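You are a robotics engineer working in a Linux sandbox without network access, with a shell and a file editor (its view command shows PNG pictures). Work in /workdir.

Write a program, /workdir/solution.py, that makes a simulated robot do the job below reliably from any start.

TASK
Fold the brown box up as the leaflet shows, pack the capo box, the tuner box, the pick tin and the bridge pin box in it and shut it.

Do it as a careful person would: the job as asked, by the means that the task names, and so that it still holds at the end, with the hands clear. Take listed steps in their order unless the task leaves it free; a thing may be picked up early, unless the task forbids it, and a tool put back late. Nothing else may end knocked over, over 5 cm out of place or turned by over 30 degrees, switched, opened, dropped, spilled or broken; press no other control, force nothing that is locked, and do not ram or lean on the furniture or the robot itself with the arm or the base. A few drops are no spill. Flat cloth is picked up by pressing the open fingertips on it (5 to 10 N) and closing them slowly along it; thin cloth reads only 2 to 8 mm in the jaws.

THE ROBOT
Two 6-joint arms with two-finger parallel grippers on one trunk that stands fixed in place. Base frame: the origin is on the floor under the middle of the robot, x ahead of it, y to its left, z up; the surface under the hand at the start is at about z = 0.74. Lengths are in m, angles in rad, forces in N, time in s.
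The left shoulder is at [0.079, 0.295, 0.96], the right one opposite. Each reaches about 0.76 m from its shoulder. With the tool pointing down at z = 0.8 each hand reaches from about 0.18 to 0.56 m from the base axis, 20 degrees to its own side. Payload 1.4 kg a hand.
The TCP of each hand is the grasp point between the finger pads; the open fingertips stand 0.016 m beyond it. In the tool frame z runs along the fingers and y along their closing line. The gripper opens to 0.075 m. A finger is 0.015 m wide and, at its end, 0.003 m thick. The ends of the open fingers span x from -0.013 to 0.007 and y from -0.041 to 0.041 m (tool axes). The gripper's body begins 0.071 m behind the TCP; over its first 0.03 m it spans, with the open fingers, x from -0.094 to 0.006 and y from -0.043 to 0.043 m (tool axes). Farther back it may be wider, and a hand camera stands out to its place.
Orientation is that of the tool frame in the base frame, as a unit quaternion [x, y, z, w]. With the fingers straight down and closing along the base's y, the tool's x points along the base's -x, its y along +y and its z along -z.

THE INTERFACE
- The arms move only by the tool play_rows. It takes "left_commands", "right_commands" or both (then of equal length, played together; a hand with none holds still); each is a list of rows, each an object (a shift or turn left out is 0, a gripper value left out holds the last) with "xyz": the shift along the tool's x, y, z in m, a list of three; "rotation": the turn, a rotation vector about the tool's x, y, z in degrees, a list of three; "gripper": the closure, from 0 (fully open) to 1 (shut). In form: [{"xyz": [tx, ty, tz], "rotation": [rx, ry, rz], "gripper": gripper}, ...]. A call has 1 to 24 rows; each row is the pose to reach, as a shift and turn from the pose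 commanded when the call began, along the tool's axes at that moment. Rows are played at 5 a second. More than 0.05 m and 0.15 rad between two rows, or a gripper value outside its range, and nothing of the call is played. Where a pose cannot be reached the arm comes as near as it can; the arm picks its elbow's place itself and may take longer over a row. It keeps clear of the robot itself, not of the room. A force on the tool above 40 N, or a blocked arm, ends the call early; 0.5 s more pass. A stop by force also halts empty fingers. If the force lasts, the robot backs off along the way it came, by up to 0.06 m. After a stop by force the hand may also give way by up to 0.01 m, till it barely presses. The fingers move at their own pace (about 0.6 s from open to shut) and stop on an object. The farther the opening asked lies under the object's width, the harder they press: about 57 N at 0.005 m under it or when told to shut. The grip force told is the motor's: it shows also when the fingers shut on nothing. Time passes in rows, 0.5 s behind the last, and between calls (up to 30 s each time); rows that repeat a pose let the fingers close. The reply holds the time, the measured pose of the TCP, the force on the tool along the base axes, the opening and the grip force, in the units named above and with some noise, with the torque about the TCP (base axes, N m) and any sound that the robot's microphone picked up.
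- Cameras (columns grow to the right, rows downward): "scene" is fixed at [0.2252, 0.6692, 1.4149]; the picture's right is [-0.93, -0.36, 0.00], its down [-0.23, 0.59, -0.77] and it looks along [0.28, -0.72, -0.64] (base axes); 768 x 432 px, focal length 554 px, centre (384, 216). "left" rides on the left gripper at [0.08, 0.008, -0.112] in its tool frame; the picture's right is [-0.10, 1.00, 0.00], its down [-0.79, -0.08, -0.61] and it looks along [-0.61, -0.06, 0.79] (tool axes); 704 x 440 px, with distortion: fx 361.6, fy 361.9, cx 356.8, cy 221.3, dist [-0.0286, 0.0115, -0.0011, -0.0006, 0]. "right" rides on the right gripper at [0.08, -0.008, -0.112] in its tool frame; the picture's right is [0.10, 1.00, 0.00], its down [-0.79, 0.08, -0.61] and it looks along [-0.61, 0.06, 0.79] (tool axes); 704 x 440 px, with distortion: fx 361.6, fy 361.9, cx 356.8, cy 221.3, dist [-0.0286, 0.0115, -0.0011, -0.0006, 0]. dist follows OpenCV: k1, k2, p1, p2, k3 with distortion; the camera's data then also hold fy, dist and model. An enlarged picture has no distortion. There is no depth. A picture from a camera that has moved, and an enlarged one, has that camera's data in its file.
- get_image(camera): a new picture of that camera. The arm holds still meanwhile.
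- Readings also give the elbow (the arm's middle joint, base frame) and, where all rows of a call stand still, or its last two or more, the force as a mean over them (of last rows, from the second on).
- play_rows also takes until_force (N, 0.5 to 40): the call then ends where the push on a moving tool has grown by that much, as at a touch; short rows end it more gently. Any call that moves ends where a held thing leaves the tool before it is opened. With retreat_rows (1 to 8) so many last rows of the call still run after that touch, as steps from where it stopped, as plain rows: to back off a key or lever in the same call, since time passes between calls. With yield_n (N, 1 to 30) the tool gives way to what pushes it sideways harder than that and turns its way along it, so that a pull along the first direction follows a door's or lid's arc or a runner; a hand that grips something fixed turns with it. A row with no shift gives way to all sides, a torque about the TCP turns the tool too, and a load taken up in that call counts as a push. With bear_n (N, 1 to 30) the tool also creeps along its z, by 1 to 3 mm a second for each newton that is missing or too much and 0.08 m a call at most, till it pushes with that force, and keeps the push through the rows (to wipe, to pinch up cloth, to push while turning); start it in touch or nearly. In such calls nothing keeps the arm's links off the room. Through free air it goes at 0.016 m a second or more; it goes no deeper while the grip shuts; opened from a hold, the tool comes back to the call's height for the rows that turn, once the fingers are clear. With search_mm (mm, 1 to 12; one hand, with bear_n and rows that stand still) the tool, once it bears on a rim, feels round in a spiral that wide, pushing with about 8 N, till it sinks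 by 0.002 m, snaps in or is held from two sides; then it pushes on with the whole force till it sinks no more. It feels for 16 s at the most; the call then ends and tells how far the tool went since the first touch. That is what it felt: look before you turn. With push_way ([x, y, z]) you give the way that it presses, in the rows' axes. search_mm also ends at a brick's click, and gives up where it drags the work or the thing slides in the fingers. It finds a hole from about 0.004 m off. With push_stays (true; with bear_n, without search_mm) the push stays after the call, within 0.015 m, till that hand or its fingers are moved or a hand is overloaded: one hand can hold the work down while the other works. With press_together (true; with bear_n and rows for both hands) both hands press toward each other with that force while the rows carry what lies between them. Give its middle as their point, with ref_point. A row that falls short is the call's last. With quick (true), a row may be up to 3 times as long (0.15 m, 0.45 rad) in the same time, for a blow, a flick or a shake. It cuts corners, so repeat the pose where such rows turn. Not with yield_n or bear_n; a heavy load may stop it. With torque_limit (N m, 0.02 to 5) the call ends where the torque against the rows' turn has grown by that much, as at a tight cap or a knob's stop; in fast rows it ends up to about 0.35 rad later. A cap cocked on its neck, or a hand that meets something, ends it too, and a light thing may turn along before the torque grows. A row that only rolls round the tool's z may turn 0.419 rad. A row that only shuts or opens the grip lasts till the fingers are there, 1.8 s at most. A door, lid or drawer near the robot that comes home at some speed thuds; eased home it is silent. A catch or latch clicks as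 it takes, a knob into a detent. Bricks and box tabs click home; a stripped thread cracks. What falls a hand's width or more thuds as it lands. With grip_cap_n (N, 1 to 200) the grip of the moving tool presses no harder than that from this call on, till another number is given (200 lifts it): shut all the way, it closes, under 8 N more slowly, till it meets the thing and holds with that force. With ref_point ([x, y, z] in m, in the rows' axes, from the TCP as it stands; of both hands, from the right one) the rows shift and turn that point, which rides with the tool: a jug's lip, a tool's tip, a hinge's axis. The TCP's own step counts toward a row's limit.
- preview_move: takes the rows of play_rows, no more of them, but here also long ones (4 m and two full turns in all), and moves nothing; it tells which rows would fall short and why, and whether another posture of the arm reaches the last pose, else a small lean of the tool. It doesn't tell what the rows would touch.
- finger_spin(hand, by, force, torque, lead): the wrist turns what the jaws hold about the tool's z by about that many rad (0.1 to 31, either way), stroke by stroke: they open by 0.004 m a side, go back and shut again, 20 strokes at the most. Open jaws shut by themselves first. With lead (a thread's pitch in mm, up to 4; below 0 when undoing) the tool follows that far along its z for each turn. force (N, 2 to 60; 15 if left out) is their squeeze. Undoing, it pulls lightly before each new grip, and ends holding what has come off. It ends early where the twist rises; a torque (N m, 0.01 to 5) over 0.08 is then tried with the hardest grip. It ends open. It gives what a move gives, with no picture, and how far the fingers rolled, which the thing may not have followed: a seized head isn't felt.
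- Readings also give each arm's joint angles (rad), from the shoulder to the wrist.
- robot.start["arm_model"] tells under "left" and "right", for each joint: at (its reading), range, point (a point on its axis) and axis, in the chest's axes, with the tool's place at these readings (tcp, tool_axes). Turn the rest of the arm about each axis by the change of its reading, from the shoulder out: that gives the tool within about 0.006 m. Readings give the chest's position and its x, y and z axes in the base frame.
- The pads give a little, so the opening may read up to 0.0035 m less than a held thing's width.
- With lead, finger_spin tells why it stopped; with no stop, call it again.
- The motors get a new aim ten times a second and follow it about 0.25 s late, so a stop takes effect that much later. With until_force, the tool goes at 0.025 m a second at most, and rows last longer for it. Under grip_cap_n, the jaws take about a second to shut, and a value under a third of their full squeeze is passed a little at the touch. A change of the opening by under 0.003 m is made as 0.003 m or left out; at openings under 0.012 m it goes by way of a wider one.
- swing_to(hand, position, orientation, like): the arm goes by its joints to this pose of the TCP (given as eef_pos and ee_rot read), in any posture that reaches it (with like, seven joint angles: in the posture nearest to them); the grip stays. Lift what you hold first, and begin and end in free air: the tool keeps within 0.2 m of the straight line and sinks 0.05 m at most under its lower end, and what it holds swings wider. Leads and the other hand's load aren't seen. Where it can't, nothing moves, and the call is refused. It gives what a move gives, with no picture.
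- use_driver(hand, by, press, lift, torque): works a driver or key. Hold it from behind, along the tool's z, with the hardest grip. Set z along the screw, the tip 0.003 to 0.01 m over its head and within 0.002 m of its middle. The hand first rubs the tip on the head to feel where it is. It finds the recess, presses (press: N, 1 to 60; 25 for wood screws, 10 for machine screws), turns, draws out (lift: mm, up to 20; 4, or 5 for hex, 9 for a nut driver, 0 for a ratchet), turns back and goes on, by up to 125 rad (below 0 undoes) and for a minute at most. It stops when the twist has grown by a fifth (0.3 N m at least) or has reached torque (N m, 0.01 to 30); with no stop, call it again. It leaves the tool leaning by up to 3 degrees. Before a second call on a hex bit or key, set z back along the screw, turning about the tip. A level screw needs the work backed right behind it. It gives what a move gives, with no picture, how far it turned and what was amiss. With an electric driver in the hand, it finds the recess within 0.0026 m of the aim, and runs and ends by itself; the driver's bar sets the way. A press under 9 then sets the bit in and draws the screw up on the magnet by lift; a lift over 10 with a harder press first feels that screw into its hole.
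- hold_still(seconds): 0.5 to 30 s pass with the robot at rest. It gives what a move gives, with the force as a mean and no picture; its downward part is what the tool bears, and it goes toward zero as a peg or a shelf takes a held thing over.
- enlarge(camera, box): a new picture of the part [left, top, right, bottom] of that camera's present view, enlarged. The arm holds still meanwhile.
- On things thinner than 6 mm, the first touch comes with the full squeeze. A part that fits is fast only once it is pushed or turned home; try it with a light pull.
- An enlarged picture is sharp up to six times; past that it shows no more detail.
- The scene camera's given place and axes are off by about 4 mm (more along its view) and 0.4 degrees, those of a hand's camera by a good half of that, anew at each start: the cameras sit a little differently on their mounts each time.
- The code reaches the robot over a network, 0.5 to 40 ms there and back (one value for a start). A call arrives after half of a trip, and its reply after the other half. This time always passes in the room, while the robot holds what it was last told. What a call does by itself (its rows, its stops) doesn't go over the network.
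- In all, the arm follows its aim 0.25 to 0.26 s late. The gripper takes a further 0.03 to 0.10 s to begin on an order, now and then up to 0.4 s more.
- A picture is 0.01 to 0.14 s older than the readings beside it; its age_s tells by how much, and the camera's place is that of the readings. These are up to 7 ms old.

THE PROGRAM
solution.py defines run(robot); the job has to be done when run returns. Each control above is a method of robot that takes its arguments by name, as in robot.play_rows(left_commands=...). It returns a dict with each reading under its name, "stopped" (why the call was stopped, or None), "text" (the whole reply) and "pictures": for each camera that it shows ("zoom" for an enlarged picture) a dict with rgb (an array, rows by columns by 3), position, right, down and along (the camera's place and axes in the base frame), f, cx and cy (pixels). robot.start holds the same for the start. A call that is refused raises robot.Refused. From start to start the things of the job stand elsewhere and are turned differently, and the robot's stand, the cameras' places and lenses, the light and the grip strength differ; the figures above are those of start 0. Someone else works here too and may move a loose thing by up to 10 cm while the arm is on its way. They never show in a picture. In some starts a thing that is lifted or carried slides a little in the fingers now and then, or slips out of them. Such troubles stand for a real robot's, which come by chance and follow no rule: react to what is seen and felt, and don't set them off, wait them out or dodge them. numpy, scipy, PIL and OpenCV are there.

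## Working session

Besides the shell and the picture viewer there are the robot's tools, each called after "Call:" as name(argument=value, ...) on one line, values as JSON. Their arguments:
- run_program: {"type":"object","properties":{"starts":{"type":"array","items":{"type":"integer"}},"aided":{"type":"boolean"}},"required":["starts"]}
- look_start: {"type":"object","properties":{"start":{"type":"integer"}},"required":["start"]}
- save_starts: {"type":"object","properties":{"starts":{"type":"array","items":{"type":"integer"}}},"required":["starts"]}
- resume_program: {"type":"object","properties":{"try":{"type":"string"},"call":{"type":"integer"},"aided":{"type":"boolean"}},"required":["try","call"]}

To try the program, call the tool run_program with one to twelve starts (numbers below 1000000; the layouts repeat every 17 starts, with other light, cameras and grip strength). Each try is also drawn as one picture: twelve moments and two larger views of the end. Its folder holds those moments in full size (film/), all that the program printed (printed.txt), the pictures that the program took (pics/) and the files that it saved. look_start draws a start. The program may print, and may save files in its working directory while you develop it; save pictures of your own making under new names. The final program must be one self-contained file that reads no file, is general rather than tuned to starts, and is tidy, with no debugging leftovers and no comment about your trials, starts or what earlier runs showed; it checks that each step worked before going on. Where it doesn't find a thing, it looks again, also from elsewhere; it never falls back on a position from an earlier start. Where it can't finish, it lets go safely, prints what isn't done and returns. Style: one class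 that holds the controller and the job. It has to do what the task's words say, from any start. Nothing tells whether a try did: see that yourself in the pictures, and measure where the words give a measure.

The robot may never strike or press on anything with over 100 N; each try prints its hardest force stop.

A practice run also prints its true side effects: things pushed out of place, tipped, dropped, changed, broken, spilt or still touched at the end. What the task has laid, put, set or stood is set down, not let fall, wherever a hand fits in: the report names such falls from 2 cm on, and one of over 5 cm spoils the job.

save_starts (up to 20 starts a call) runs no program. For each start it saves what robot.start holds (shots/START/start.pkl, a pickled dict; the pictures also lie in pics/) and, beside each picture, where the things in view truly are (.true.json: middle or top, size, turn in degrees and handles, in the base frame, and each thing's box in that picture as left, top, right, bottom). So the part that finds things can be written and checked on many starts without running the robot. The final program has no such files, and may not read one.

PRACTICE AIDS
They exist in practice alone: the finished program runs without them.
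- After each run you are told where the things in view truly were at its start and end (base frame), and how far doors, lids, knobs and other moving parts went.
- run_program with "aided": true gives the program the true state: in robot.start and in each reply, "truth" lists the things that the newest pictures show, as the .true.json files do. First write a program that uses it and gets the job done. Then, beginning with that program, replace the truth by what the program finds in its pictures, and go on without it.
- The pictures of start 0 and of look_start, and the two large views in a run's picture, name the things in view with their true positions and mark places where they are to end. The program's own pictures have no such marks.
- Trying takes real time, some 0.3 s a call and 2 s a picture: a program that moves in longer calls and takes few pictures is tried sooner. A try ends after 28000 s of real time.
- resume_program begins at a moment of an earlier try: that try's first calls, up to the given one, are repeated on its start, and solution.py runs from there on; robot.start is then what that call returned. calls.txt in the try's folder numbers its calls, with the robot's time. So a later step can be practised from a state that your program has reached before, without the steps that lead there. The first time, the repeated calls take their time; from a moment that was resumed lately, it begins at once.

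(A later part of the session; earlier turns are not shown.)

```bash
cd /workdir; cat fin/2poses.py; sed -n 1,420p fin/3class.py
```

```text
# -------------------------------------------------------------- the left hand's poses on the box (mm)
def on_floor(z, v=22):
    """A fingertip on the floor."""
    return at((0, v, z), lean(31, 10))


def on_blank_edge(tilt, out=0, up=0):
    """A pad on the edge of the flat blank, which is tipped up about the far side's crease."""
    v, z = (216.5 + out) * rot("z", tilt)[:2, 0]
    return at((-20, v - 86.5, z + up), lean(6 - tilt / 4, 3 + 0.4 * tilt), CORNER + (0, OPEN / 2000, 0))


def on_side(angle, force):
    """The outer finger under a side wall, folding it."""
    gap, folds = np.interp(angle, (30, 70, 109, 135), (24, 14, 14, 20)), {"side": angle}
    t = against("side", folds, (0, 118), lean(np.interp(angle, (15, 90, 140, 160), (52, 35, 30, 22)), 12), gap, 1)
    return to(moved(t, z=max(0, 6 - 1000 * carry(t, TIP + (0, gap / 2000, 0))[2])), force * inward("side", folds), gap)


def on_ear(name, angle, force=0, clear=0, up=0):
    """The shut fingers on an ear of the upright side wall."""
    folds = {"side": 86, name: angle}
    u, leaning, spins = (105, (8, 19), (0, 50, 60)) if name == "bear" else (-105, (6, 10), (105, 75, 60))
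    t = against(name, folds, (u, 112), lean(*leaning, np.interp(angle, (0, 90, 150), spins)), clear=clear)
    return to(moved(t, z=up), force * inward(name, folds), 0)


def beside_wall(angle, force=0, clear=0, up=0):
    """The shut fingers on the outside of the upright side wall."""
    t = against("side", {"side": angle}, (0, 112), lean(8, 15), clear=clear)
    return to(moved(t, z=up), force * inward("side", {"side": angle}), 0)


def side_grip(u=40, tilt=0):
    """Jaws across the upright side wall; tilt tips the box up about that wall's foot."""
    return folded("side", {"side": 89 - tilt}) @ at((u, 108.5, HALF), rot("x", -90) @ lean(0, 21))


def inner_grip(front=0, top=0, inner=0):
    return folded("inner", {"front": front, "top": top, "inner": inner}) @ at((-142, 46, HALF), rot("y", -90) @ lean(22, 0, 90))


def profile(front, top, inner, high, low):
    """Outer points (u, z): that high on the front wall, its top's two corners, that far along the inner wall."""
    folds = {"front": front, "top": top, "inner": inner}
    spots = (("front", -69.1 - high), ("front", -114.1), ("top", -120.9), ("inner", -120.9 - low))
    return np.array([1000 * carry(folded(name, folds), (u / 1000, 0, 0))[::2] for name, u in spots])


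def jaws(point, tilt, gap, push=SLACK):
    """Jaws across the front wall, the rear fingertip at a point (u, z)."""
    return to(at((point[0], 42, point[1]), rot("y", -tilt) @ lean(18, 0, 90), TIP + (0, gap / 2000, 0)), push, gap)


def raising(front, force=0, clear=0):
    """The shut fingers under the front wall."""
    points, (across, along) = profile(front, 2, 57, 36, 0), rot("z", 27).T[:2, :2]
    tip = points[0] + across * (((points[:3] - points[0]) @ across - (2.5, 3.5, 4)).min() - clear)
    return jaws(tip + max(0, 8 - tip[1]) * along / along[1], 27, 0, force * rot("y", -min(35, 90 - front))[:, 0])


def rolling(front, top, inner, tilt, loose, push=SLACK, clear=0):
    """One finger before the front wall and one on the inner wall."""
    points, total = profile(front, top, inner, 0, 30), front + top + inner
    across, wall, face = (rot("z", angle)[:2, 0] for angle in (tilt, 90 - front, 90 - total))
    tip = points[3] - face * (clear + 2.5 * max(0, np.sin(np.radians(total - tilt))))
    return jaws(tip, tilt, max(0, (tip - points[0]) @ wall / (across @ wall) + loose), push)


def on_top(z, force=0, v=50):
    """The shut fingers over the top of the rolled front wall."""
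    return to(at((-63, v, z), lean(22, 3)), (0.1 * force, -0.15 * force, -force), 0)


def front_grip():
    return at((-65.7, 55, 22), lean(30, -2, 90))


def lid_grip(name, folds, spot, side=42, off=0):
    """Jaws across the lid or one of its flaps, coming from the side."""
    return folded(name, folds) @ at((*spot, HALF + off), rot("y", 90) @ lean(side, 0, 90))


def under_lid(back, lid, force=0):
    """The lower finger under the lid's wing, raising the back wall."""
    folds, share = {"back": back, "lid": lid}, np.clip((back + lid - 15) / 70, 0, 1)
    axes = blend(pose(r=lean(52, 18)), pose(r=lean(42, 0, 90)), share)[:3, :3]
    return to(against("wing", folds, (165 + 23 * share, 100), axes, 32, 1), force * inward("wing", folds), 32)


def straddling(back, lid):
    """Open jaws with one finger behind the back wall and the other on the lid."""
    folds, points = {"back": back, "lid": lid}, finger_points(OPEN, (-1,))
    poses = [against("back", folds, (105, 0), lean(57, 0, spin), OPEN, 1) for spin in range(0, 90, 2)]
    return poses[max(0, np.argmax([standoff("lid", folds, carry(t, points)) < 0 for t in poses]) - 1)]


def on_tuck(lid, tuck, clear=0):
    return against("tuck", {"back": 90, "lid": lid, "tuck": tuck}, (265, 0), lean(22, 35, 90), clear=clear)


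def on_lid(lid, clear=0):
    return against("lid", {"back": 90, "lid": lid}, (226, 0), lean(22, 20, 90), clear=clear)


class BoxPacker:
    def __init__(self, robot):
        self.robot, self.last = robot, robot.start
        self.command = {s: links(s, self.joints(s))[-1] for s in HAND}
        self.mount = {s: inv(self.command[s]) @ camera_pose(self.last["pictures"][HAND[s]]) for s in HAND}
        self.errors = {s: np.zeros(15) for s in HAND}  # of the joints (6), the camera's mount (6) and the shoulder's place (3)
        self.goal, self.push = dict(self.command), {s: np.zeros(6) for s in HAND}
        self.gap = {s: self.opening(s) for s in HAND}
        self.box, self.folds, self.worked = lying(0.4, 0, 0), dict.fromkeys(CREASES, 0.0), ()
        self.clicks, self.lifted = 0, {}  # lifted: where a hand can set down what it carries
        self.stages = ["tray_steps", "lid_steps", "packing_steps", "shutting_steps"]
        self.views, self.things, self.tries, self.table_edge = [], {}, [], 0

    # ------------------------------------------------------------------------------------- the arms
    def joints(self, s):
        return np.delete(np.array(self.last[HAND[s] + "_joint angles"]), 2)

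    def opening(self, s):
        return 1000 * self.last[HAND[s] + "_finger_gap"]

    def lag(self, s):
        return joints_for(s, self.command[s])[0] - self.joints(s)

    def posture(self, s):
        """The joint angles with their flex and play."""
        return self.joints(s) + FLEX * torques(s, self.joints(s))[0] - PLAY * np.tanh(self.lag(s) / 0.003)

    def tool(self, s):
        """Where the tool truly is."""
        return corrected(s, self.posture(s), self.errors[s])

    def motors(self, s, t):
        """The joint readings at which the tool truly has this pose, and their margin."""
        q, margin = joints_for(s, pose(-self.errors[s][12:]) @ t)
        return q - self.errors[s][:6] - FLEX * torques(s, q)[0], margin

    def placed(self, s, t):
        return self.box @ mirrored(s, t)

    def local(self, s, t):
        return mirrored(s, inv(self.box) @ t)

    def here(self, s):
        return self.local(s, self.goal[s])

    def call(self, control, **arguments):
        try:
            reply = getattr(self.robot, control)(**arguments)
        except self.robot.Refused as refusal:
            raise RuntimeError(refusal)
        self.last = {**self.last, **reply}
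        self.clicks += reply["text"].partition("heard")[2].count("click")
        return reply

    def play(self, rows, gaps):
        """Plays poses and openings. Card may slide out of the jaws; any other stop is trouble."""
        while any(rows.values()):
            commands = {}
            for s in rows:
                steps = [between(self.command[s], t) for t in rows[s][:24]]
                commands[HAND[s] + "_commands"] = [
                    {"xyz": step[:3].tolist(), "rotation": np.degrees(step[3:]).tolist(),
                     **({"gripper": float(np.clip(1 - gaps[s][k] / OPEN, 0, 1))} if s in gaps else {})} for k, step in enumerate(steps)]
            reply, played = self.call("play_rows", **commands), 24
            self.command.update({s: rows[s][:24][-1] for s in rows})
            if reply["stopped"] or "short by" in reply["text"]:
                self.command = {s: links(s, self.joints(s))[-1] for s in HAND}
                if self.lifted or "left the tool" not in (reply["stopped"] or ""):
                    raise RuntimeError(reply["stopped"] or "a pose was out of reach")
                played = int(reply["stopped"].split()[3]) - 1
                other = {s: [self.aim(s, self.goal[s], self.push[s])] * len(next(iter(rows.values()))) for s in HAND if s not in rows}
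                rows, gaps = {**rows, **other}, {s: gaps.get(s) or [self.gap[s]] * len(next(iter(rows.values()))) for s in HAND}
            rows, gaps = ({s: values[played:] for s, values in table.items()} for table in (rows, gaps))
            rows, gaps = self.in_short_rows(rows, gaps)

    def in_short_rows(self, rows, gaps):
        """Halves the steps that are too long for one row."""
        k = 0
        while k < len(next(iter(rows.values()))):
            before = {s: rows[s][k - 1] if k else self.command[s] for s in rows}
            if max(max(np.linalg.norm(between(before[s], rows[s][k]).reshape(2, 3), axis=1) / (0.048, 0.147)) for s in rows) < 1:
                k += 1
                continue
            for s in rows:
                rows[s].insert(k, blend(before[s], rows[s][k], 0.5))
            for values in gaps.values():
                values.insert(k, values[max(k - 1, 0)])
        return rows, gaps

    def aim(self, s, t, push, lead=0):
        """The command that brings the soft arm to a pose and makes it push there; lead gets moving joints over their friction."""
        q = self.motors(s, t)[0]
        weight, load = torques(s, q, push)
        if push.any():
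            load *= STRAIN / max(STRAIN, np.linalg.norm(between(links(s, q)[-1], links(s, q + load / GAIN)[-1])[:3]))
        return within(s, q + load / GAIN + SAG[0] + SAG[1] * weight + lead * (0.9 * (STICK[0] + STICK[1] * abs(weight)) + PLAY))

    def move(self, s, mine, others=(), step=15, swing=0.09, rest=0):
        """Leads this hand and the other through way points (box frame), by at most step (mm) and swing (rad) a row."""
        paths = {hand: list(path) for hand, path in ((s, mine), (-s, others)) if len(path)}
        legs, states = max(map(len, paths.values())), {}
        for hand, path in paths.items():
            states[hand] = [(self.goal[hand], self.push[hand], self.gap[hand])]
            for point in path + [to()] * (legs - len(path)):
                goal, push, gap = point if isinstance(point, tuple) else to(point)
                if push is not None:
                    push = (np.r_[push, 0, 0, 0][:6] * (1, hand, 1, hand, 1, hand)).reshape(2, 3) @ self.box[:3, :3].T
                new = (None if goal is None else self.placed(hand, goal), None if push is None else push.ravel(), gap)
                states[hand].append(tuple(old if value is None else value for old, value in zip(states[hand][-1], new)))
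        counts = np.ones(legs)
        for path in states.values():
            for k, (a, b) in enumerate(zip(path, path[1:])):
                shift, angle = np.linalg.norm(between(a[0], b[0]).reshape(2, 3), axis=1)
                counts[k] = max(counts[k], 1000 * shift / step, angle / swing, np.linalg.norm(a[1] - b[1]) / 2, abs(a[2] - b[2]) / 25)
        rows, gaps = {}, {}
        for hand, path in states.items():
            rows[hand], openings, before, lead = [], [], self.joints(hand), np.zeros(6)
            for a, b, count in zip(path, path[1:], np.ceil(counts - 1e-6)):
                for share in np.arange(1, count + 1) / count:
                    goal, push = blend(a[0], b[0], share), a[1] + share * (b[1] - a[1])
                    q = self.motors(hand, goal)[0]
                    moving = abs(q - before) > 0.0015
                    lead, before = np.where(moving, np.sign(q - before), lead / 2), np.where(moving, q, before)
                    rows[hand].append(self.aim(hand, goal, push, lead))
                    openings.append(a[2] + share * (b[2] - a[2]))
            rows[hand] += [self.aim(hand, goal, push, 0.6 * lead)] * rest
            if any(state[2] != self.gap[hand] for state in path):
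                gaps[hand] = openings + openings[-1:] * rest
            self.goal[hand], self.push[hand], self.gap[hand] = path[-1]
        self.play(*self.in_short_rows(rows, gaps))

    def travel(self, s, mine, others=None):
        """Goes through free air, joint by joint, to a way point for this hand and one for the other."""
        paths = []
        for hand, point in ((s, mine), (-s, others)):
            paths.append([])
            if point is not None:
                goal, _, gap = point if isinstance(point, tuple) else to(point)
                start, end = (joints_for(hand, t)[0] for t in (self.goal[hand], self.placed(hand, goal)))
                count = 1 + int(max(abs(end - start)) / 0.4) if others is None else 4
                paths[-1] = [to(self.local(hand, links(hand, q)[-1]), SLACK, gap) for q in np.linspace(start, end, count + 1)[1:]]
        self.move(s, *paths, step=35, swing=0.14, rest=1)

    def swing(self, s, t):
        """Sends an arm by its joints to a pose (box frame), whatever it was told before."""
        self.goal[s], self.push[s] = self.placed(s, t), np.zeros(6)
        self.command[s] = self.aim(s, self.goal[s], self.push[s])
        self.call("swing_to", hand=HAND[s], position=self.command[s][:3, 3].tolist(),
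                  orientation=Rotation.from_matrix(self.command[s][:3, :3]).as_quat().tolist(),
                  like=np.insert(joints_for(s, self.command[s])[0], 2, 0).tolist())

    def settle(self, *hands):
        """Coaxes free hands to within a millimetre of their goals."""
        for _ in range(5):
            rows = {}
            for s in hands:
                if np.linalg.norm(carry(self.tool(s), TIP) - carry(self.goal[s], TIP)) > 0.001:
                    off, weight = self.motors(s, self.goal[s])[0] - self.motors(s, self.tool(s))[0], torques(s, self.joints(s))[0]
                    edge = np.sign(off) * (SAG[0] + SAG[1] * weight) + 0.85 * (STICK[0] + STICK[1] * abs(weight))
                    lead = np.sign(off) * np.maximum(edge, np.sign(off) * self.lag(s))
                    rows[s] = [within(s, self.joints(s) + np.where(abs(off) > 0.001, off + lead, self.lag(s)))]
            if rows:
                self.play(*self.in_short_rows(rows, {}))

    def grip(self, s, what=None, thickness=0, force=200):
        """Shuts the jaws with at most that force, and makes sure that they hold something that thick (mm)."""
        self.call("play_rows", grip_cap_n=force, **{HAND[s] + "_commands": [{"gripper": 1.0}] * 2})
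        self.gap[s] = 0
        if what:
            self.holds(s, what, thickness)

    def holds(self, s, what, thickness):
        if not max(1, thickness - 4.5) < self.opening(s) < thickness + 4:
< truncated lines 281-294 >
...ntimeError):
                if s in lifted and self.opening(s) > 1:
                    place = lifted.pop(s)
                    self.move(s, [moved(place, z=1000 * max(0, (self.here(s) - place)[2, 3])), place], rest=1)
            self.goal[s] = self.tool(s)
            back = drawn_back(self.here(s), 55)
            if carry(self.placed(s, back), hand_points(self.gap[s] + 24))[:, 0].min() < BODY:
                back = moved(self.here(s), v=90, z=5)
            with suppress(RuntimeError):
                self.move(s, [to(gap=min(OPEN, self.gap[s] + 24)), to(), to(), back, moved(back, v=20, z=40)])
                self.travel(s, self.lookout(s))
                stuck.remove(s)
        for s in HAND:
            with suppress(RuntimeError):
                self.swing(s, self.lookout(s))

    # ---------------------------------------------------------------------------------- the cameras
    def view(self, s):
        """A new picture of a hand's camera (0: the scene's), with the arms blanked out."""
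        name = HAND.get(s, "scene")
        picture = self.call("get_image", camera=name)["pictures"][name]
        view = view_of(picture, self.tool(s) @ nudged(self.mount[s], self.errors[s][6:12]) if s else camera_pose(picture))
        for hand in HAND:
            tool = self.tool(hand)
            for (a, b), radius in zip(*shell(hand, joints_for(hand, tool)[0], self.opening(hand))):
                for point in np.linspace(a, b, 12):
                    depth = carry(inv(view["pose"]), point)[2]
                    if depth > 1.5 * radius + 0.01:
                        spot = np.clip(pixels(view, point), -4000, 4000).astype(int).tolist()
                        cv2.circle(view["free"], spot, int(view["focal"][0] * radius / depth) + 3, 0, -1)
            for finger in (1, -1):
                points = carry(tool, finger_points(self.opening(hand), (finger,)))
                if carry(inv(view["pose"]), points)[:, 2].min() > 0.02:
                    fill(view["free"], hull(pixels(view, points)), 0)
        for kind in ("card", "bare", "other"):
            view[kind] *= view["free"]
        return view

    def calibrate(self):
        """Learns each arm's joint errors and camera mount from views of the flat blank and from touches on it."""
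        self.box = lying(0, 0, 0)
        for s in HAND:
            self.swing(s, at((220, 430, 220), lean(10, 10, 20)))
        x, y, yaw, _ = find_blank(self.view(0))
        flat, spread = panel_frames(np.eye(4), {}), np.repeat([0.05, 0.002, 0.005, 0.006], [6, 3, 3, 3])
        blank, sights, touches, numbers = np.array([x, y, yaw]), [], [], np.zeros(33)

        def meaning(numbers):
            return lying(*blank + numbers[:3] * (0.05, 0.05, 5)), dict(zip(HAND, numbers[3:].reshape(2, -1) * spread))

        def errors(numbers):
            box, arms = meaning(numbers)
            return np.concatenate([weight @ between(box @ seen, corrected(s, q, arms[s]) @ nudged(self.mount[s], arms[s][6:12]))
                                   for s, q, seen, weight in sights]
                                  + [[(carry(corrected(s, q, arms[s]), finger_points(0))[:, 2].min() - TOUCH) / 0.0006 for s, q in touches], numbers])
        for s in HAND:
            for u, v, *leaning in CALIBRATION:
                self.travel(s, to(viewing((420 + u, 500 * s * y + v, 0), lean(*leaning), 300), gap=0))
                view = self.view(s)
                guess = inv(lying(*find_blank(view)[:3])) @ view["pose"]
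                scale = np.repeat([0.03, 0.08], 3)
                step, sureness, (found, sought) = fitted(lambda n: ([{**view, "pose": nudged(guess, n)}], flat), np.zeros(6), scale, (24, 16, 8, 4, 2))
                if found.sum() > max(60, 0.7 * sought.sum()):
                    doubt = np.linalg.inv(sureness) * np.outer(scale, scale) + np.diag(np.repeat([0.0006, 0.002], 3) ** 2)
                    sights.append((s, self.posture(s), nudged(guess, step), np.linalg.inv(np.linalg.cholesky(doubt))))
                    numbers = least_squares(errors, numbers, loss="soft_l1", f_scale=2).x
                    self.errors = meaning(numbers)[1]
            self.travel(s, at((220, 430, 220), lean(10, 10, 20)))
        good = np.linalg.norm(errors(numbers)[:-33].reshape(-1, 6), axis=1) < 7
        if any(sum(ok for ok, sight in zip(good, sights) if sight[0] == s) < 6 for s in HAND):
            raise RuntimeError("the views of the blank do not agree")
        self.box = meaning(numbers)[0]
        self.table_edge = self.box[0, 3] - 0.165
        for axes in (lean(45, 12), lean(20, 5, 90)):
            spot = at((400 - 1000 * self.box[0, 3], 60, 0), axes)
            self.travel(1, *[to(moved(spot, z=50), gap=0)] * 2)
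            self.move(1, *[[moved(spot, z=15), to(spot, (0, 0, -3))]] * 2, step=10, rest=2)
            touches += [(s, self.posture(s)) for s in HAND]
            self.move(1, *[[to(moved(spot, z=15), SLACK), moved(spot, z=50)]] * 2, step=20)
        self.box, self.errors = meaning(least_squares(errors, numbers, loss="soft_l1", f_scale=2).x)

    def lookout(self, s, side=22, far=380):
        """A pose from which a hand sees the whole box."""
        middle = 1000 * carry(self.box, (0.03, 0, 0)) * (1, s, 0)
        return self.local(s, lying(0, 0, 0) @ mirrored(s, viewing((np.clip(middle[0], 370, 480), middle[1] + 20, 15), lean(side, 10, 60), far)))

    def look(self):
        """Finds the box and the angles of its creases anew, starting from what they are believed to be."""
        for side, far in ((22, 380), (10, 420), (32, 420)):
            self.travel(1, *(to(self.lookout(s, side, far), gap=0) for s in HAND))
            views = [self.view(s) for s in HAND]
            belief = np.r_[place_of(self.box), [self.folds[crease] for crease in CREASES]]
            lost = far > 380
            loose = np.array([int(name in self.worked or lost and (not self.clicks or name in "back lid wing tuck")) for name, _ in CREASES])

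            def frames(numbers):
                return panel_frames(lying(*numbers[:3]), dict(zip(CREASES, numbers[3:])))

            def score(numbers):
                return covered(views, frames(numbers)) - 0.5 * abs(numbers - belief)[3:].sum()
            places = belief[:3] + np.mgrid[-3:4, -3:4, -3:4].reshape(3, -1).T * (0.04, 0.04, 20) if lost else [belief[:3]]
            rough = max(places, key=lambda place: score(np.r_[place, belief[3:]]))
            rough = searched(lambda place: score(np.r_[place, belief[3:]]), rough, (0.015, 0.015, 5), [[]] * 3)
            rough = searched(score, np.r_[rough, belief[3:]], np.r_[0.005, 0.005, 2, 6 * loose], [[]] * 3 + [[0, 20, 45, 70, 90] * k for k in loose])
            numbers, _, (found, sought) = fitted(
                lambda n: ([{**view, "pose": nudged(view["pose"], step)} for view, step in zip(views, n[-12:].reshape(2, 6))], frames(n)),
                np.r_[rough, np.zeros(12)], np.r_[0.005, 0.005, 2, 2 + 3 * loose, np.tile(np.repeat([0.001, 0.003], 3), 2)], (6, 4, 3, 2))
            if found.sum() > max(80, 0.7 * sought.sum()):
                self.box, self.folds, self.views = lying(*numbers[:3]), dict(zip(CREASES, numbers[3:])), views
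                return
        raise RuntimeError("the box is not to be seen")

    def expect(self, s=0, **folds):
        """Notes the angles at which creases should now stand."""
        self.folds.update({(name, s if (name, s) in CREASES else 0): angle for name, angle in folds.items()})

    def fold(self, name, s=0):
        return self.folds[name, s]

    def lid_folds(self, **others):
        return {"back": self.fold("back"), "lid": self.fold("lid"), **others}

    # -------------------------------------------------------------------------------------- folding
    def under_body(self):
        """How far (mm) the flat blank's front end reaches in under the robot's body."""
        return 1000 * (BODY - carry(self.box, [(-0.165, v, 0) for v in (-0.08, 0.08)])[:, 0].min())

    def slide_blank(self, mm):
        """Drags the flat blank away from the robot, under a fingertip of each hand; it follows them about half the way."""
        spot = moved(on_floor(4, 60), u=350 - 1000 * self.box[0, 3])
        self.travel(1, *[to(moved(spot, z=60), gap=0)] * 2)
        self.move(1, *[[moved(spot, z=10), to(spot, (0, 0, -4))]] * 2, rest=1)
        self.box = moved(self.box, u=2 * mm)
        self.move(1, *[[to(spot, (3, 0, -4))]] * 2, step=10, rest=2)
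        self.move(1, *[[to(moved(spot, z=6), SLACK), moved(spot, z=50)]] * 2)
        self.box = moved(self.box, u=-mm)

    def tip_blank(self, s):
        """Pins the far side wall down and tips the blank up by its near edge: that creases the far side and lifts the near one."""
        def pin(z):
            return at((-20, 102, z), lean(33, 0, 90), CORNER)

        def tipping(tilt):
            squeeze, lift = np.interp(tilt, (0, 15), (4.5, 9)), np.interp(tilt, (0, 20), (0, 1.8))
            return to(on_blank_edge(tilt), rot("x", tilt) @ (0, -squeeze, lift))
        if self.fold("side", -s) > 55:
            self.take_side(-s, to(on_blank_edge(0, 8, 70), gap=OPEN), 0)
            self.move(-s, [side_grip(0, 9)], swing=0.04)
            return
        self.travel(s, to(on_blank_edge(0, 8, 70), gap=OPEN), to(pin(70), gap=OPEN))
        if self.fold("side", -s) > 10:
            self.move(-s, [pin(15), pin(3), to(push=(0, 0, -22))], step=10)
            return
        self.move(s, [on_blank_edge(0, 7, 15)], [pin(15)], rest=1)
        self.settle(1, -1)
        self.move(s, [on_blank_edge(0, 4), to(push=(0, 0, -4))], [pin(3), to(push=(0, 0, -22))], step=6)
        self.move(s, [to(on_blank_edge(0), (0, -4.5, -4))], step=2, rest=1)
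        self.move(s, [tipping(tilt) for tilt in (0.5, 2, 5, *range(9, 46, 4), 39, 33, 27, 21)])
        self.move(s, [to(on_blank_edge(19), SLACK), on_blank_edge(19, 25)])
        self.expect(-s, side=18)

    def fold_side(self, s):
        """Folds a side wall well past upright, so that it springs back to upright; works where along it the arms reach best."""
        middle = self.box
        self.box = middle @ pose((np.clip(0.39 - middle[0, 3], -0.04, 0.045), 0, 0))
        try:
            self.turn_side(s)
        finally:
            self.box = middle

    def turn_side(self, s):
        def under(v, z):
            return at((0, v, z), lean(52, 12), TIP + (0, 0.013, 0))
        hold, start = [on_floor(4), to(push=(0, 0, -20))], max(34, self.fold("side", s))
        if self.fold("side", s) < (20 if self.again() else 9):
            self.tip_blank(s)
            self.move(s, [to(under(150, 50), gap=24), under(140, 12), under(116, 10)], swing=0.14)
            self.move(-s, [to(None, SLACK, max(40, self.gap[-s])), to(), moved(self.here(-s), z=50), to(on_floor(56), gap=0), *hold])
        else:
            self.travel(s, to(under(150, 80), gap=24), to(on_floor(80), gap=0))
            low = 4.5 + min(15, max(0, self.fold("side", s) - 15) / 4)
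            self.move(s, [under(137, 16), under(137, low + 2)], [on_floor(13), *hold], step=20)
            self.move(s, [under(137, low)])
            self.settle(s)
            self.move(s, [under(128, low + 0.5), under(120, low + 3)], step=5)
        angles = (*np.arange(start, 95, 8), 98, 109, 120, 131, 142, 150, 157)
        self.move(s, [on_side(angle, np.interp(angle, (90, 130, 142, 157), (5, 7, 11, 23))) for angle in angles], rest=2)
        for force in (27, 30):
            if carry(self.tool(s), TIP)[2] > TABLE + 0.0145:
                self.move(s, [on_side(157, force)], rest=2)
        self.move(s, [on_side(angle, max(0, angle - 90) / 10) for angle in (130, 115, 100, 88)] + [moved(on_side(85, 0)[0], v=15, z=30)])
        self.move(s, [moved(self.here(s), z=30)], [to(push=SLACK), on_floor(75, 40)], step=25)
        self.expect(s, side=88, **{ear: -30 for ear in ("fear", "bear") if self.fold(ear, s) < 30})

    def fold_ears(self, s):
        """Turns both ears of a side wall in, well past square, and stands the wall up again."""
        ears = [name for name in ("fear", "bear") if self.fold(name, s) < 68]
        starts = {name: min(self.fold(name, s), 40) - 18 for name in ears}
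        self.travel(s, on_ear(ears[0], starts[ears[0]], 0, 10, 55) if ears else beside_wall(70, 0, 10, 55), to(on_floor(80), gap=0))
        self.move(-s, [on_floor(13), on_floor(4), to(push=(0, 0, -12))], step=25)
        for name, start in starts.items():
            self.move(s, [on_ear(name, start, 0, 10, 45), on_ear(name, start, 0, 8)], step=30, swing=0.14)
            self.move(s, [on_ear(name, angle, np.interp(angle, (-30, 20, 60, 160), (0.5, 1.5, 1.2, 1.3)))
                          for angle in np.linspace(start + 20, 160, 10)], swing=0.14, rest=1)
            self.move(s, [on_ear(name, angle) for angle in (120, 95, 70)] + [on_ear(name, 65, up=45)], step=30, swing=0.14)
            self.expect(s, **{name: 85})
        self.move(s, [beside_wall(70, 0, 10, 40), beside_wall(70, 0, 8), beside_wall(92, 3)], step=25, swing=0.14, rest=1)
        self.move(s, [beside_wall(80, 0, 5), beside_wall(80, 0, 5, 55)], [to(), to(push=SLACK), on_floor(75, 40)], step=25)
        self.expect(s, side=87)

    def take_side(self, s, other=None, u=40):
        """Takes the box by a side wall, while the other hand goes to a way point."""
        self.travel(s, to(drawn_back(side_grip(u), 65), gap=40), other)
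        self.move(s, [side_grip(u)], step=25)
        self.grip(s, "side wall", 2.8)

    def arch(self, s):
        """Lifts the box by a side wall, so that the other hand gets at the flat front end; creases the back wall against the table."""
        def arched(pitch, back=0):
            """The floor with its front raised and the back wall folded, drawn nearer, while the tuck's end rests on the table."""
            hinge, nearer = np.array([69, 0, HALF]) / 1000, 2 * pitch + (1000 * self.box[0, 3] - 382) * min(1, pitch / 32)
            return moved(pose(hinge, rot("y", pitch)) @ pose(-hinge), u=-nearer, z=207 * np.sin(np.radians(pitch - back)))
        self.take_side(s, to(moved(drawn_back(arched(32) @ inner_grip(), 10), v=75), gap=60))
        self.box[0, 3], self.lifted = max(self.box[0, 3], ROLLING), {s: side_grip()}
        self.move(s, [arched(pitch) @ side_grip() for pitch in (10, 20, 32)], step=20, rest=1)
        self.holds(s, "side wall", 2.8)
        self.move(-s, [drawn_back(arched(32) @ inner_grip(), mm) for mm in (10, 0)], step=30, swing=0.14)
        self.grip(-s, "inner wall", 2.8)
        arch = [arched(34, 14), arched(41, 32), arched(48, 48)]
        self.move(-s, [to(t @ inner_grip(), (1, 0, 1.5)) for t in arch], [to(t @ side_grip(), (-1, 0, -4)) for t in arch], step=12, rest=1)
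        lower = [(arched(pitch, pitch), top, inner) for pitch, top, inner in ((38, 11, 13), (25, 12, 35), (12, 13, 57), (0, 13, 72))]
        self.move(-s, [to(t @ inner_grip(0, top, inner), (0, 0, -2, 0, 0.3)) for t, top, inner in lower],
```

```bash
cd /workdir; sed -n 172,192p fin/3class.py; echo .......; sed -n 420,640p fin/3class.py
```

```text
            self.holds(s, what, thickness)

    def holds(self, s, what, thickness):
        if not max(1, thickness - 4.5) < self.opening(s) < thickness + 4:
            raise RuntimeError(f"the {what} is not in the {HAND[s]} hand")

    def let_go(self):
        """Slackens both hands; each then sets down what it carries, opens, and draws back, or else sideways, out of the work."""
        lifted, self.lifted = self.lifted, {}
        for s in HAND:
            self.goal[s], self.push[s], self.gap[s] = self.tool(s), np.zeros(6), self.opening(s)
        with suppress(RuntimeError):
            self.move(1, [to(), to()], [to(), to()])
        stuck = sorted(HAND, key=lambda hand: (hand in lifted, -self.goal[hand][2, 3]))
        for s in stuck * 2:
            if s not in stuck:
                continue
            with suppress(RuntimeError):
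                if s in lifted and self.opening(s) > 1:
                    place = lifted.pop(s)
                    self.move(s, [moved(place, z=1000 * max(0, (self.here(s) - place)[2, 3])), place], rest=1)
.......
        self.move(-s, [to(t @ inner_grip(0, top, inner), (0, 0, -2, 0, 0.3)) for t, top, inner in lower],
                  [to(t @ side_grip(), SLACK) for t, _, _ in lower], step=12)
        self.lifted = {}

    def crease_ends(self, s):
        """This hand holds a side wall; the other takes the inner wall by its faces, and creases it and the front wall."""
        front, top, inner = (self.fold(name) for name in ("front", "top", "inner"))
        if front + top + inner < 35:
            self.arch(s)
            self.expect(back=13)
        else:
            standing = inner_grip(front, top, max(inner, 65 - front - top))
            self.take_side(s, to(drawn_back(standing, 50), gap=44))
            self.move(-s, [standing], step=20)
            self.grip(-s, "inner wall", 2.8)
        self.move(-s, [to(inner_grip(0, 12, inner), (0, 0, -8, 0, 0.2)) for inner in (80, 92, 108)], [to(push=(0, 0, -12))], rest=1)
        self.move(-s, [to(inner_grip(0, 6, 72), (0, 0, -2, 0, 0.05))]
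                  + [to(inner_grip(front, 3, 61 - front / 7), 4.5 * inward("front", {"front": front})) for front in (5, 15, 30, 45, 58, 70)], rest=1)
        end = inner_grip(33, 2, 58)
        self.move(-s, [to(end, SLACK), to(gap=40), to(), drawn_back(end, 50)])
        self.move(s, [to(push=SLACK), to(gap=40), to(), drawn_back(side_grip(), 65)], [moved(self.here(-s), v=30, z=30)], step=20)
        self.expect(front=25, inner=59)

    def roll_front(self, s):
        """Raises the front wall and rolls the inner wall down over the ears."""
        start = max(27, self.fold("front") + 5)
        below = raising(start, 0, 8)[0]
        self.take_side(-s, to(moved(below, u=max(0, 1000 * (ROLLING - self.box[0, 3])) - 10, z=80), gap=0))
        self.box[0, 3] = max(self.box[0, 3], ROLLING)
        self.move(-s, [side_grip()])
        self.grip(s)
        self.move(s, [moved(below, u=-10, z=12), below], step=20)
        steps = [(front, 1 + front / 17) for front in np.linspace(start + 2, 88, 5)]
        self.move(s, [raising(front, force) for front, force in steps], [to(push=(-force / 2, -1, -12)) for _, force in steps], rest=1)
        self.move(s, [raising(75, 1), raising(50), raising(40), rolling(45, 1, 57, 25, 12, clear=12)], [to(push=(0, -1, -12))], step=20)
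        for step in ((52, 1, 60, 25, 12, (1, 0, 0)), (70, 2, 72, 25, 12, (2, 0, -1)), (86, 4, 88, 22, 6, (1.5, 0, -3)),
                     (89, 8, 108, 20, 1, (1, 0, -4)), (90, 12, 125, 18, 0, (2, 0, -4)), (90, 25, 135, 12, -1, (3, 0, -4, 0, 0.05)),
                     (90, 60, 118, 4, -2, (3, 0, -3, 0, 0.08))):
            self.move(s, [rolling(*step)], rest=1)
        self.grip(s, "front wall", 10)
        self.move(-s, [to(push=SLACK), to(gap=40), to(), drawn_back(side_grip(), 65)], [to(push=(0, 0, -5))], step=20)
        self.press_tabs(s)

    def latch(self, s):
        """Takes the rolled front wall between the jaws again, to press its tabs home."""
        self.travel(s, jaws((-25, 80), 0, 65), on_top(90))
        self.move(s, [jaws((-25, 18), 0, 65), jaws((-52, 16), -3, 24)], rest=1)
        self.press_tabs(s)

    def press_tabs(self, s):
        """The other hand presses on the wall's top, while this one squeezes the inner wall's foot over the slots."""
        self.box = self.box @ pose((np.clip(carry(self.local(s, self.tool(s)), TIP)[0] + 0.0657, -0.006, 0.006), 0, 0))
        self.move(-s, [on_top(80), on_top(60)], [jaws((-59.5, 15), -3, 12.5)], step=25, swing=0.14)
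        self.settle(-s)
        self.move(-s, [on_top(52, 4), on_top(49, 26)], rest=1)
        for force in (10, 20, 35, 60):
            self.grip(s, force=force)
            self.move(-s, [to()], rest=2)
            if not self.clicks:
                self.move(s, [to(gap=15.5)], rest=3)
            if self.clicks:
                break
        self.move(s, [jaws((-45, 18), 0, 30), jaws((-25, 22), 0, 60)], [on_top(49, 8)], rest=1)
        self.move(s, [jaws((-25, 80), 0, 60)], [on_top(50), on_top(90)], step=20)
        self.expect(**dict(front=89, top=82, inner=97) if self.clicks else dict(front=54, top=40, inner=75))

    def take_front(self, s, other=None):
        """Holds the box down by its front wall, while the other hand goes to a way point."""
        self.travel(s, to(moved(front_grip(), z=60), gap=40), other)
        self.move(s, [front_grip()], step=20)
        self.grip(s, "front wall", 9.6, force=12)
        self.move(s, [to(push=(0, 0, -8))])

    def leave_front(self, s, others=()):
        self.move(s, [to(push=SLACK), to(gap=40), to(), to(), moved(front_grip(), z=60)], others, step=20)

    def station(self):
        """A free place nearby that suits the steps to come, with the front crease still on the table; and how much better it is."""
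        now, (low, high) = place_of(self.box), np.array(STATIONS[self.clicks > 0])
        points = np.vstack([carry(frame, points + 0.008 * ways)[::3] for frame, (points, ways) in zip(panel_frames(np.eye(4), self.folds), RIMS)])
        points = points[(points[:, 2] < 0.022) & (points[:, 0] > -0.075)]

        def merit(place):
            overhang = self.table_edge + (0.08 if self.clicks else 0.13) - place[0]
            return -((np.maximum(low - place, 0) * (2000, 300, 3) + np.maximum(place - high, 0) * (700, 300, 3)).sum()
                     + abs(place - now) @ (30, 30, 0.2) + 5000 * max(0, overhang)
                     + 3 * cluttered(self.views, carry(lying(*place), points)).sum())
        best = searched(merit, now, (0.015, 0.015, 4), [[]] * 3)
        return lying(*best), merit(best) - merit(now)

    def shift(self, s):
        """Carries the box by a side wall, just off the table, to its station."""
        goal = self.station()[0]
        self.take_side(s, u=0)
        self.move(s, [moved(side_grip(0), z=8)])
        self.box = goal
        self.move(s, [moved(side_grip(0), z=8), side_grip(0)], step=12, swing=0.06, rest=1)
        self.move(s, [to(gap=40), to(), drawn_back(side_grip(0), 65)], step=20)

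    def raise_lid(self, s):
        """Raises the back wall by the lid's wing, then creases the lid."""
        def clamp(back, lid, push, off=0):
            return to(lid_grip("lid", {"back": back, "lid": lid}, (188, 66), off=off), push)
        back, lid = self.fold("back"), max(0, self.fold("lid"))
        outside = moved(under_lid(back, lid)[0], v=40)
        self.take_front(-s, to(moved(outside, z=60), gap=32))
        self.move(s, [outside], step=25)
        self.move(s, [under_lid(back, lid)], step=12, rest=1)
        self.move(s, [under_lid(angle, lid, 1.5) for angle in np.linspace(back + 7, 88 - lid, 6)], swing=0.14, rest=1)
        self.move(s, [clamp(86 - lid, lid, None, 13), clamp(88 - lid, lid, (-1.5, 0, 0))])
        self.grip(s, "lid", 2.8)
        self.move(s, [clamp(89, 6, (-2.5, 0, 0))], rest=1)
        self.move(s, [clamp(*folds, (-1, 0, -1, 0, -0.1)) for folds in ((80, 25), (65, 50), (52, 72), (45, 94))], rest=1)
        self.move(s, [clamp(44, 48, SLACK), to(gap=40), to(), moved(clamp(44, 48, SLACK)[0], v=80)])
        self.leave_front(-s)
        self.expect(back=43, lid=47)

    def fold_wing(self, s):
        """The other hand clamps the lid; this one turns the wing in by its faces, then sweeps and pinches it flat."""
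        def wing(angle, v=104, off=0):
            return lid_grip("wing", {**upright, "wing": angle}, (188, v), 42 if off else 60, off)

        def fork(v, depth, gap, force=0):
            return to(wing(0, v, depth - gap / 2), (0, -force, 0), gap)
        spots, side = (((188, 140), (188, 66)), 42) if self.fold("wing", -s) < 30 else (((252, 88), (221, 57)), 38)
        start, upright = self.fold("wing", s), self.lid_folds(lid=max(self.fold("lid"), 90 - self.fold("back")))
        clamp = lid_grip("lid", upright, spots[1], side)
        ready, near = (pose(lid_grip("lid", self.lid_folds(), spot, side)[:3, 3], clamp[:3, :3]) for spot in spots)
        self.travel(s, to(wing(min(start, 50), 145), gap=40), to(ready, gap=30))
        self.move(-s, [near], step=20)
        self.settle(-s)
        self.grip(-s, "lid", 2.8)
        self.move(-s, [clamp])
        if start < 45:
            self.move(s, [wing(start)], step=25)
            self.grip(s, "wing", 2.8)
            self.move(s, [wing(angle) for angle in np.linspace(start, 118, 6)[1:]], swing=0.14, rest=1)
            self.move(s, [wing(95), wing(68), to(gap=24), wing(68, 138)], step=20, swing=0.14)
        self.move(s, [wing(35, 145), fork(128, 20, 32), to(), fork(108, 20, 32)], step=20, swing=0.14)
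        self.settle(s)
        for *where, force in ((87, 20, 32, 4), (74, 20, 29, 8), (60, 20, 23, 9), (52, 18, 20, 6), (52, 13.1, 14.5, 1)):
            self.move(s, [fork(*where, force)], [to(push=(0, -force, 0))], step=12, rest=1)
        self.move(s, [to(wing(0, 56, 21), SLACK, 60), to(), wing(0, 125, 21)], [to(push=SLACK)], rest=1)
        self.move(-s, [near, to(gap=30), to(), ready])
        self.expect(s, wing=92)

    def fold_tuck(self, s):
        """Turns the tuck in by its faces, with the lid leaned back and under a light pull."""
        def tuck(back, lid, angle):
            return lid_grip("tuck", {"back": back, "lid": lid, "tuck": angle}, (256, 48), 62)
        back, lid, start = self.fold("back"), self.fold("lid"), self.fold("tuck")
        self.take_front(-s, to(drawn_back(tuck(back, lid, start), 45), gap=40))
        self.move(s, [tuck(back, lid, start)], step=25)
        self.grip(s, "tuck", 2.8)
        steps = ((0, 0, 20, 0), (1, 10, 50, 1.5), (2, 18, 80, 2.5), (2, 24, 112, 3))
        steps = [(tuck(back - b, lid - l, angle), pull) for b, l, angle, pull in steps if angle > start]
        self.move(s, [to(t, (0.3 * pull, 0, pull, 0, -0.2)) for t, pull in steps], [to(push=(-pull, 0, -8)) for _, pull in steps], swing=0.14, rest=1)
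        end = tuck(back, lid - 2, 60)
        self.move(s, [to(tuck(back - 1, lid - 12, 85), (0, 0, 1.5)), to(end, SLACK), to(gap=24), drawn_back(end, 45)],
                  [to(push=(-1, 0, -8)), to(push=(0, 0, -8))], step=20, swing=0.14)
        self.leave_front(-s, [moved(self.here(s), v=30)])
        self.expect(tuck=50)

    def square_front(self, s):
        """Presses the rolled front wall's top down square, now that no hand needs to hold it any more."""
        self.travel(s, on_top(90, v=8))
        self.move(s, [on_top(60, v=8)], step=25)
        self.settle(s)
        self.move(s, [on_top(52, 4, 8), on_top(49, 26, 8), to(push=(9, -4, -30))], rest=2)
        self.move(s, [on_top(50, v=8), on_top(90, v=8)])

    def shut(self, s):
        """This hand brings back wall and lid over; the other stops the box, guides the tuck in and presses the lid down."""
        def behind(back, lid, clear=0):
            return against("lid", {"back": back, "lid": lid}, (178, -12), lean(57, 0, 15), OPEN, -1, clear)
        stop, first = against("front", {"front": 90}, (-104, 0), lean(22, 35, 90)), behind(self.fold("back"), self.fold("lid"), 8)
        self.travel(s, to(moved(first, u=-5, v=140, z=10), gap=OPEN), to(moved(stop, u=-20, z=60), gap=0))
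        self.move(s, [first], [moved(stop, u=-8), stop], step=20)
        self.settle(-s)
        self.move(s, [behind(48, 45), behind(55, 50), behind(63, 55)], rest=1)
        for back, lid, force in ((75, 48, 2), (90, 44, 5), (90, 62, 5)):
            self.move(s, [to(straddling(back, lid), (-force, 0, -1))], [to(push=(force, 0, 0))], rest=1)
        self.move(s, [to(push=(0, 0, -1))], [to(push=SLACK), moved(stop, u=-12, z=20), moved(on_tuck(62, 55, 10), u=-20, z=10), on_tuck(62, 55, 10)])
        self.settle(-s)
        for lid, tuck, held in ((62, 70, 62), (62, 90, 62), (62, 102, 62), (71, 100, 68), (79, 96, 76)):
            push = 0.11 * (tuck - 55) * inward("tuck", {"back": 90, "lid": lid, "tuck": tuck})
            self.move(-s, [to(on_tuck(lid, tuck), push)], [to(straddling(90, held), (-push[0], 0, -1))], rest=1)
        self.move(-s, [to(push=SLACK), moved(self.here(-s), u=-20, z=40)], [to(push=(0, 0, -2))])
        self.move(-s, [on_lid(74, 8), to(on_lid(82), (0, 0, -3)), to(on_lid(89), (0, 0, -3))], [to(push=SLACK), moved(self.here(s), z=20)], rest=2)
        self.move(-s, [to(push=SLACK), on_lid(90, 50)], [moved(self.here(s), v=30, z=50)])
        self.expect(back=89, lid=91, tuck=88)

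    # -------------------------------------------------------------------------------------- packing
    def survey(self, s, x, y, side):
        """A picture of the table round a spot, from the hand's own side."""
        bearing, reach = np.degrees(np.arctan2(s * y - 0.3, x - 0.06)), np.hypot(x - 0.06, s * y - 0.3)
        axes = rot("z", bearing) @ lean(side, np.interp(reach, (0.25, 0.4, 0.65), (-10, 8, 35)), 90)
        self.travel(s, to(self.local(s, lying(0, 0, 0) @ mirrored(s, viewing((1000 * x, 1000 * s * y, 0), axes, 380))), gap=OPEN))
        return self.view(s)

    def find(self, name):
        """Searches for a thing, first where it was last seen; gives the hand that is over it, and its picture."""
        def hints():
            if name in self.things:
                yield self.things[name][0][:2, 3]
            for view in (*self.views, None):
                misfit, place, _ = find_thing(view or self.view(0), name)
                if misfit < 6:
                    yield place[:2, 3]
            yield from ((x, s * y) for x, y in ((0.4, 0.2), (0.4, 0.33), (0.58, 0.22), (0.25, 0.08)) for s in HAND)
        for spot in hints():
            for side in (-12, 6):
                s = 1 if carry(inv(self.box), (*spot, TABLE))[1] > 0 else -1
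                view = self.survey(s, *spot, side)
                misfit, place, size = find_thing(view, name)
                if misfit < 1.8 and np.linalg.norm(place[:2, 3] - spot) < 0.06:
                    self.things[name] = place, size
                    return s, view
                self.travel(s, self.lookout(s))
                if misfit > 12:
                    break
```

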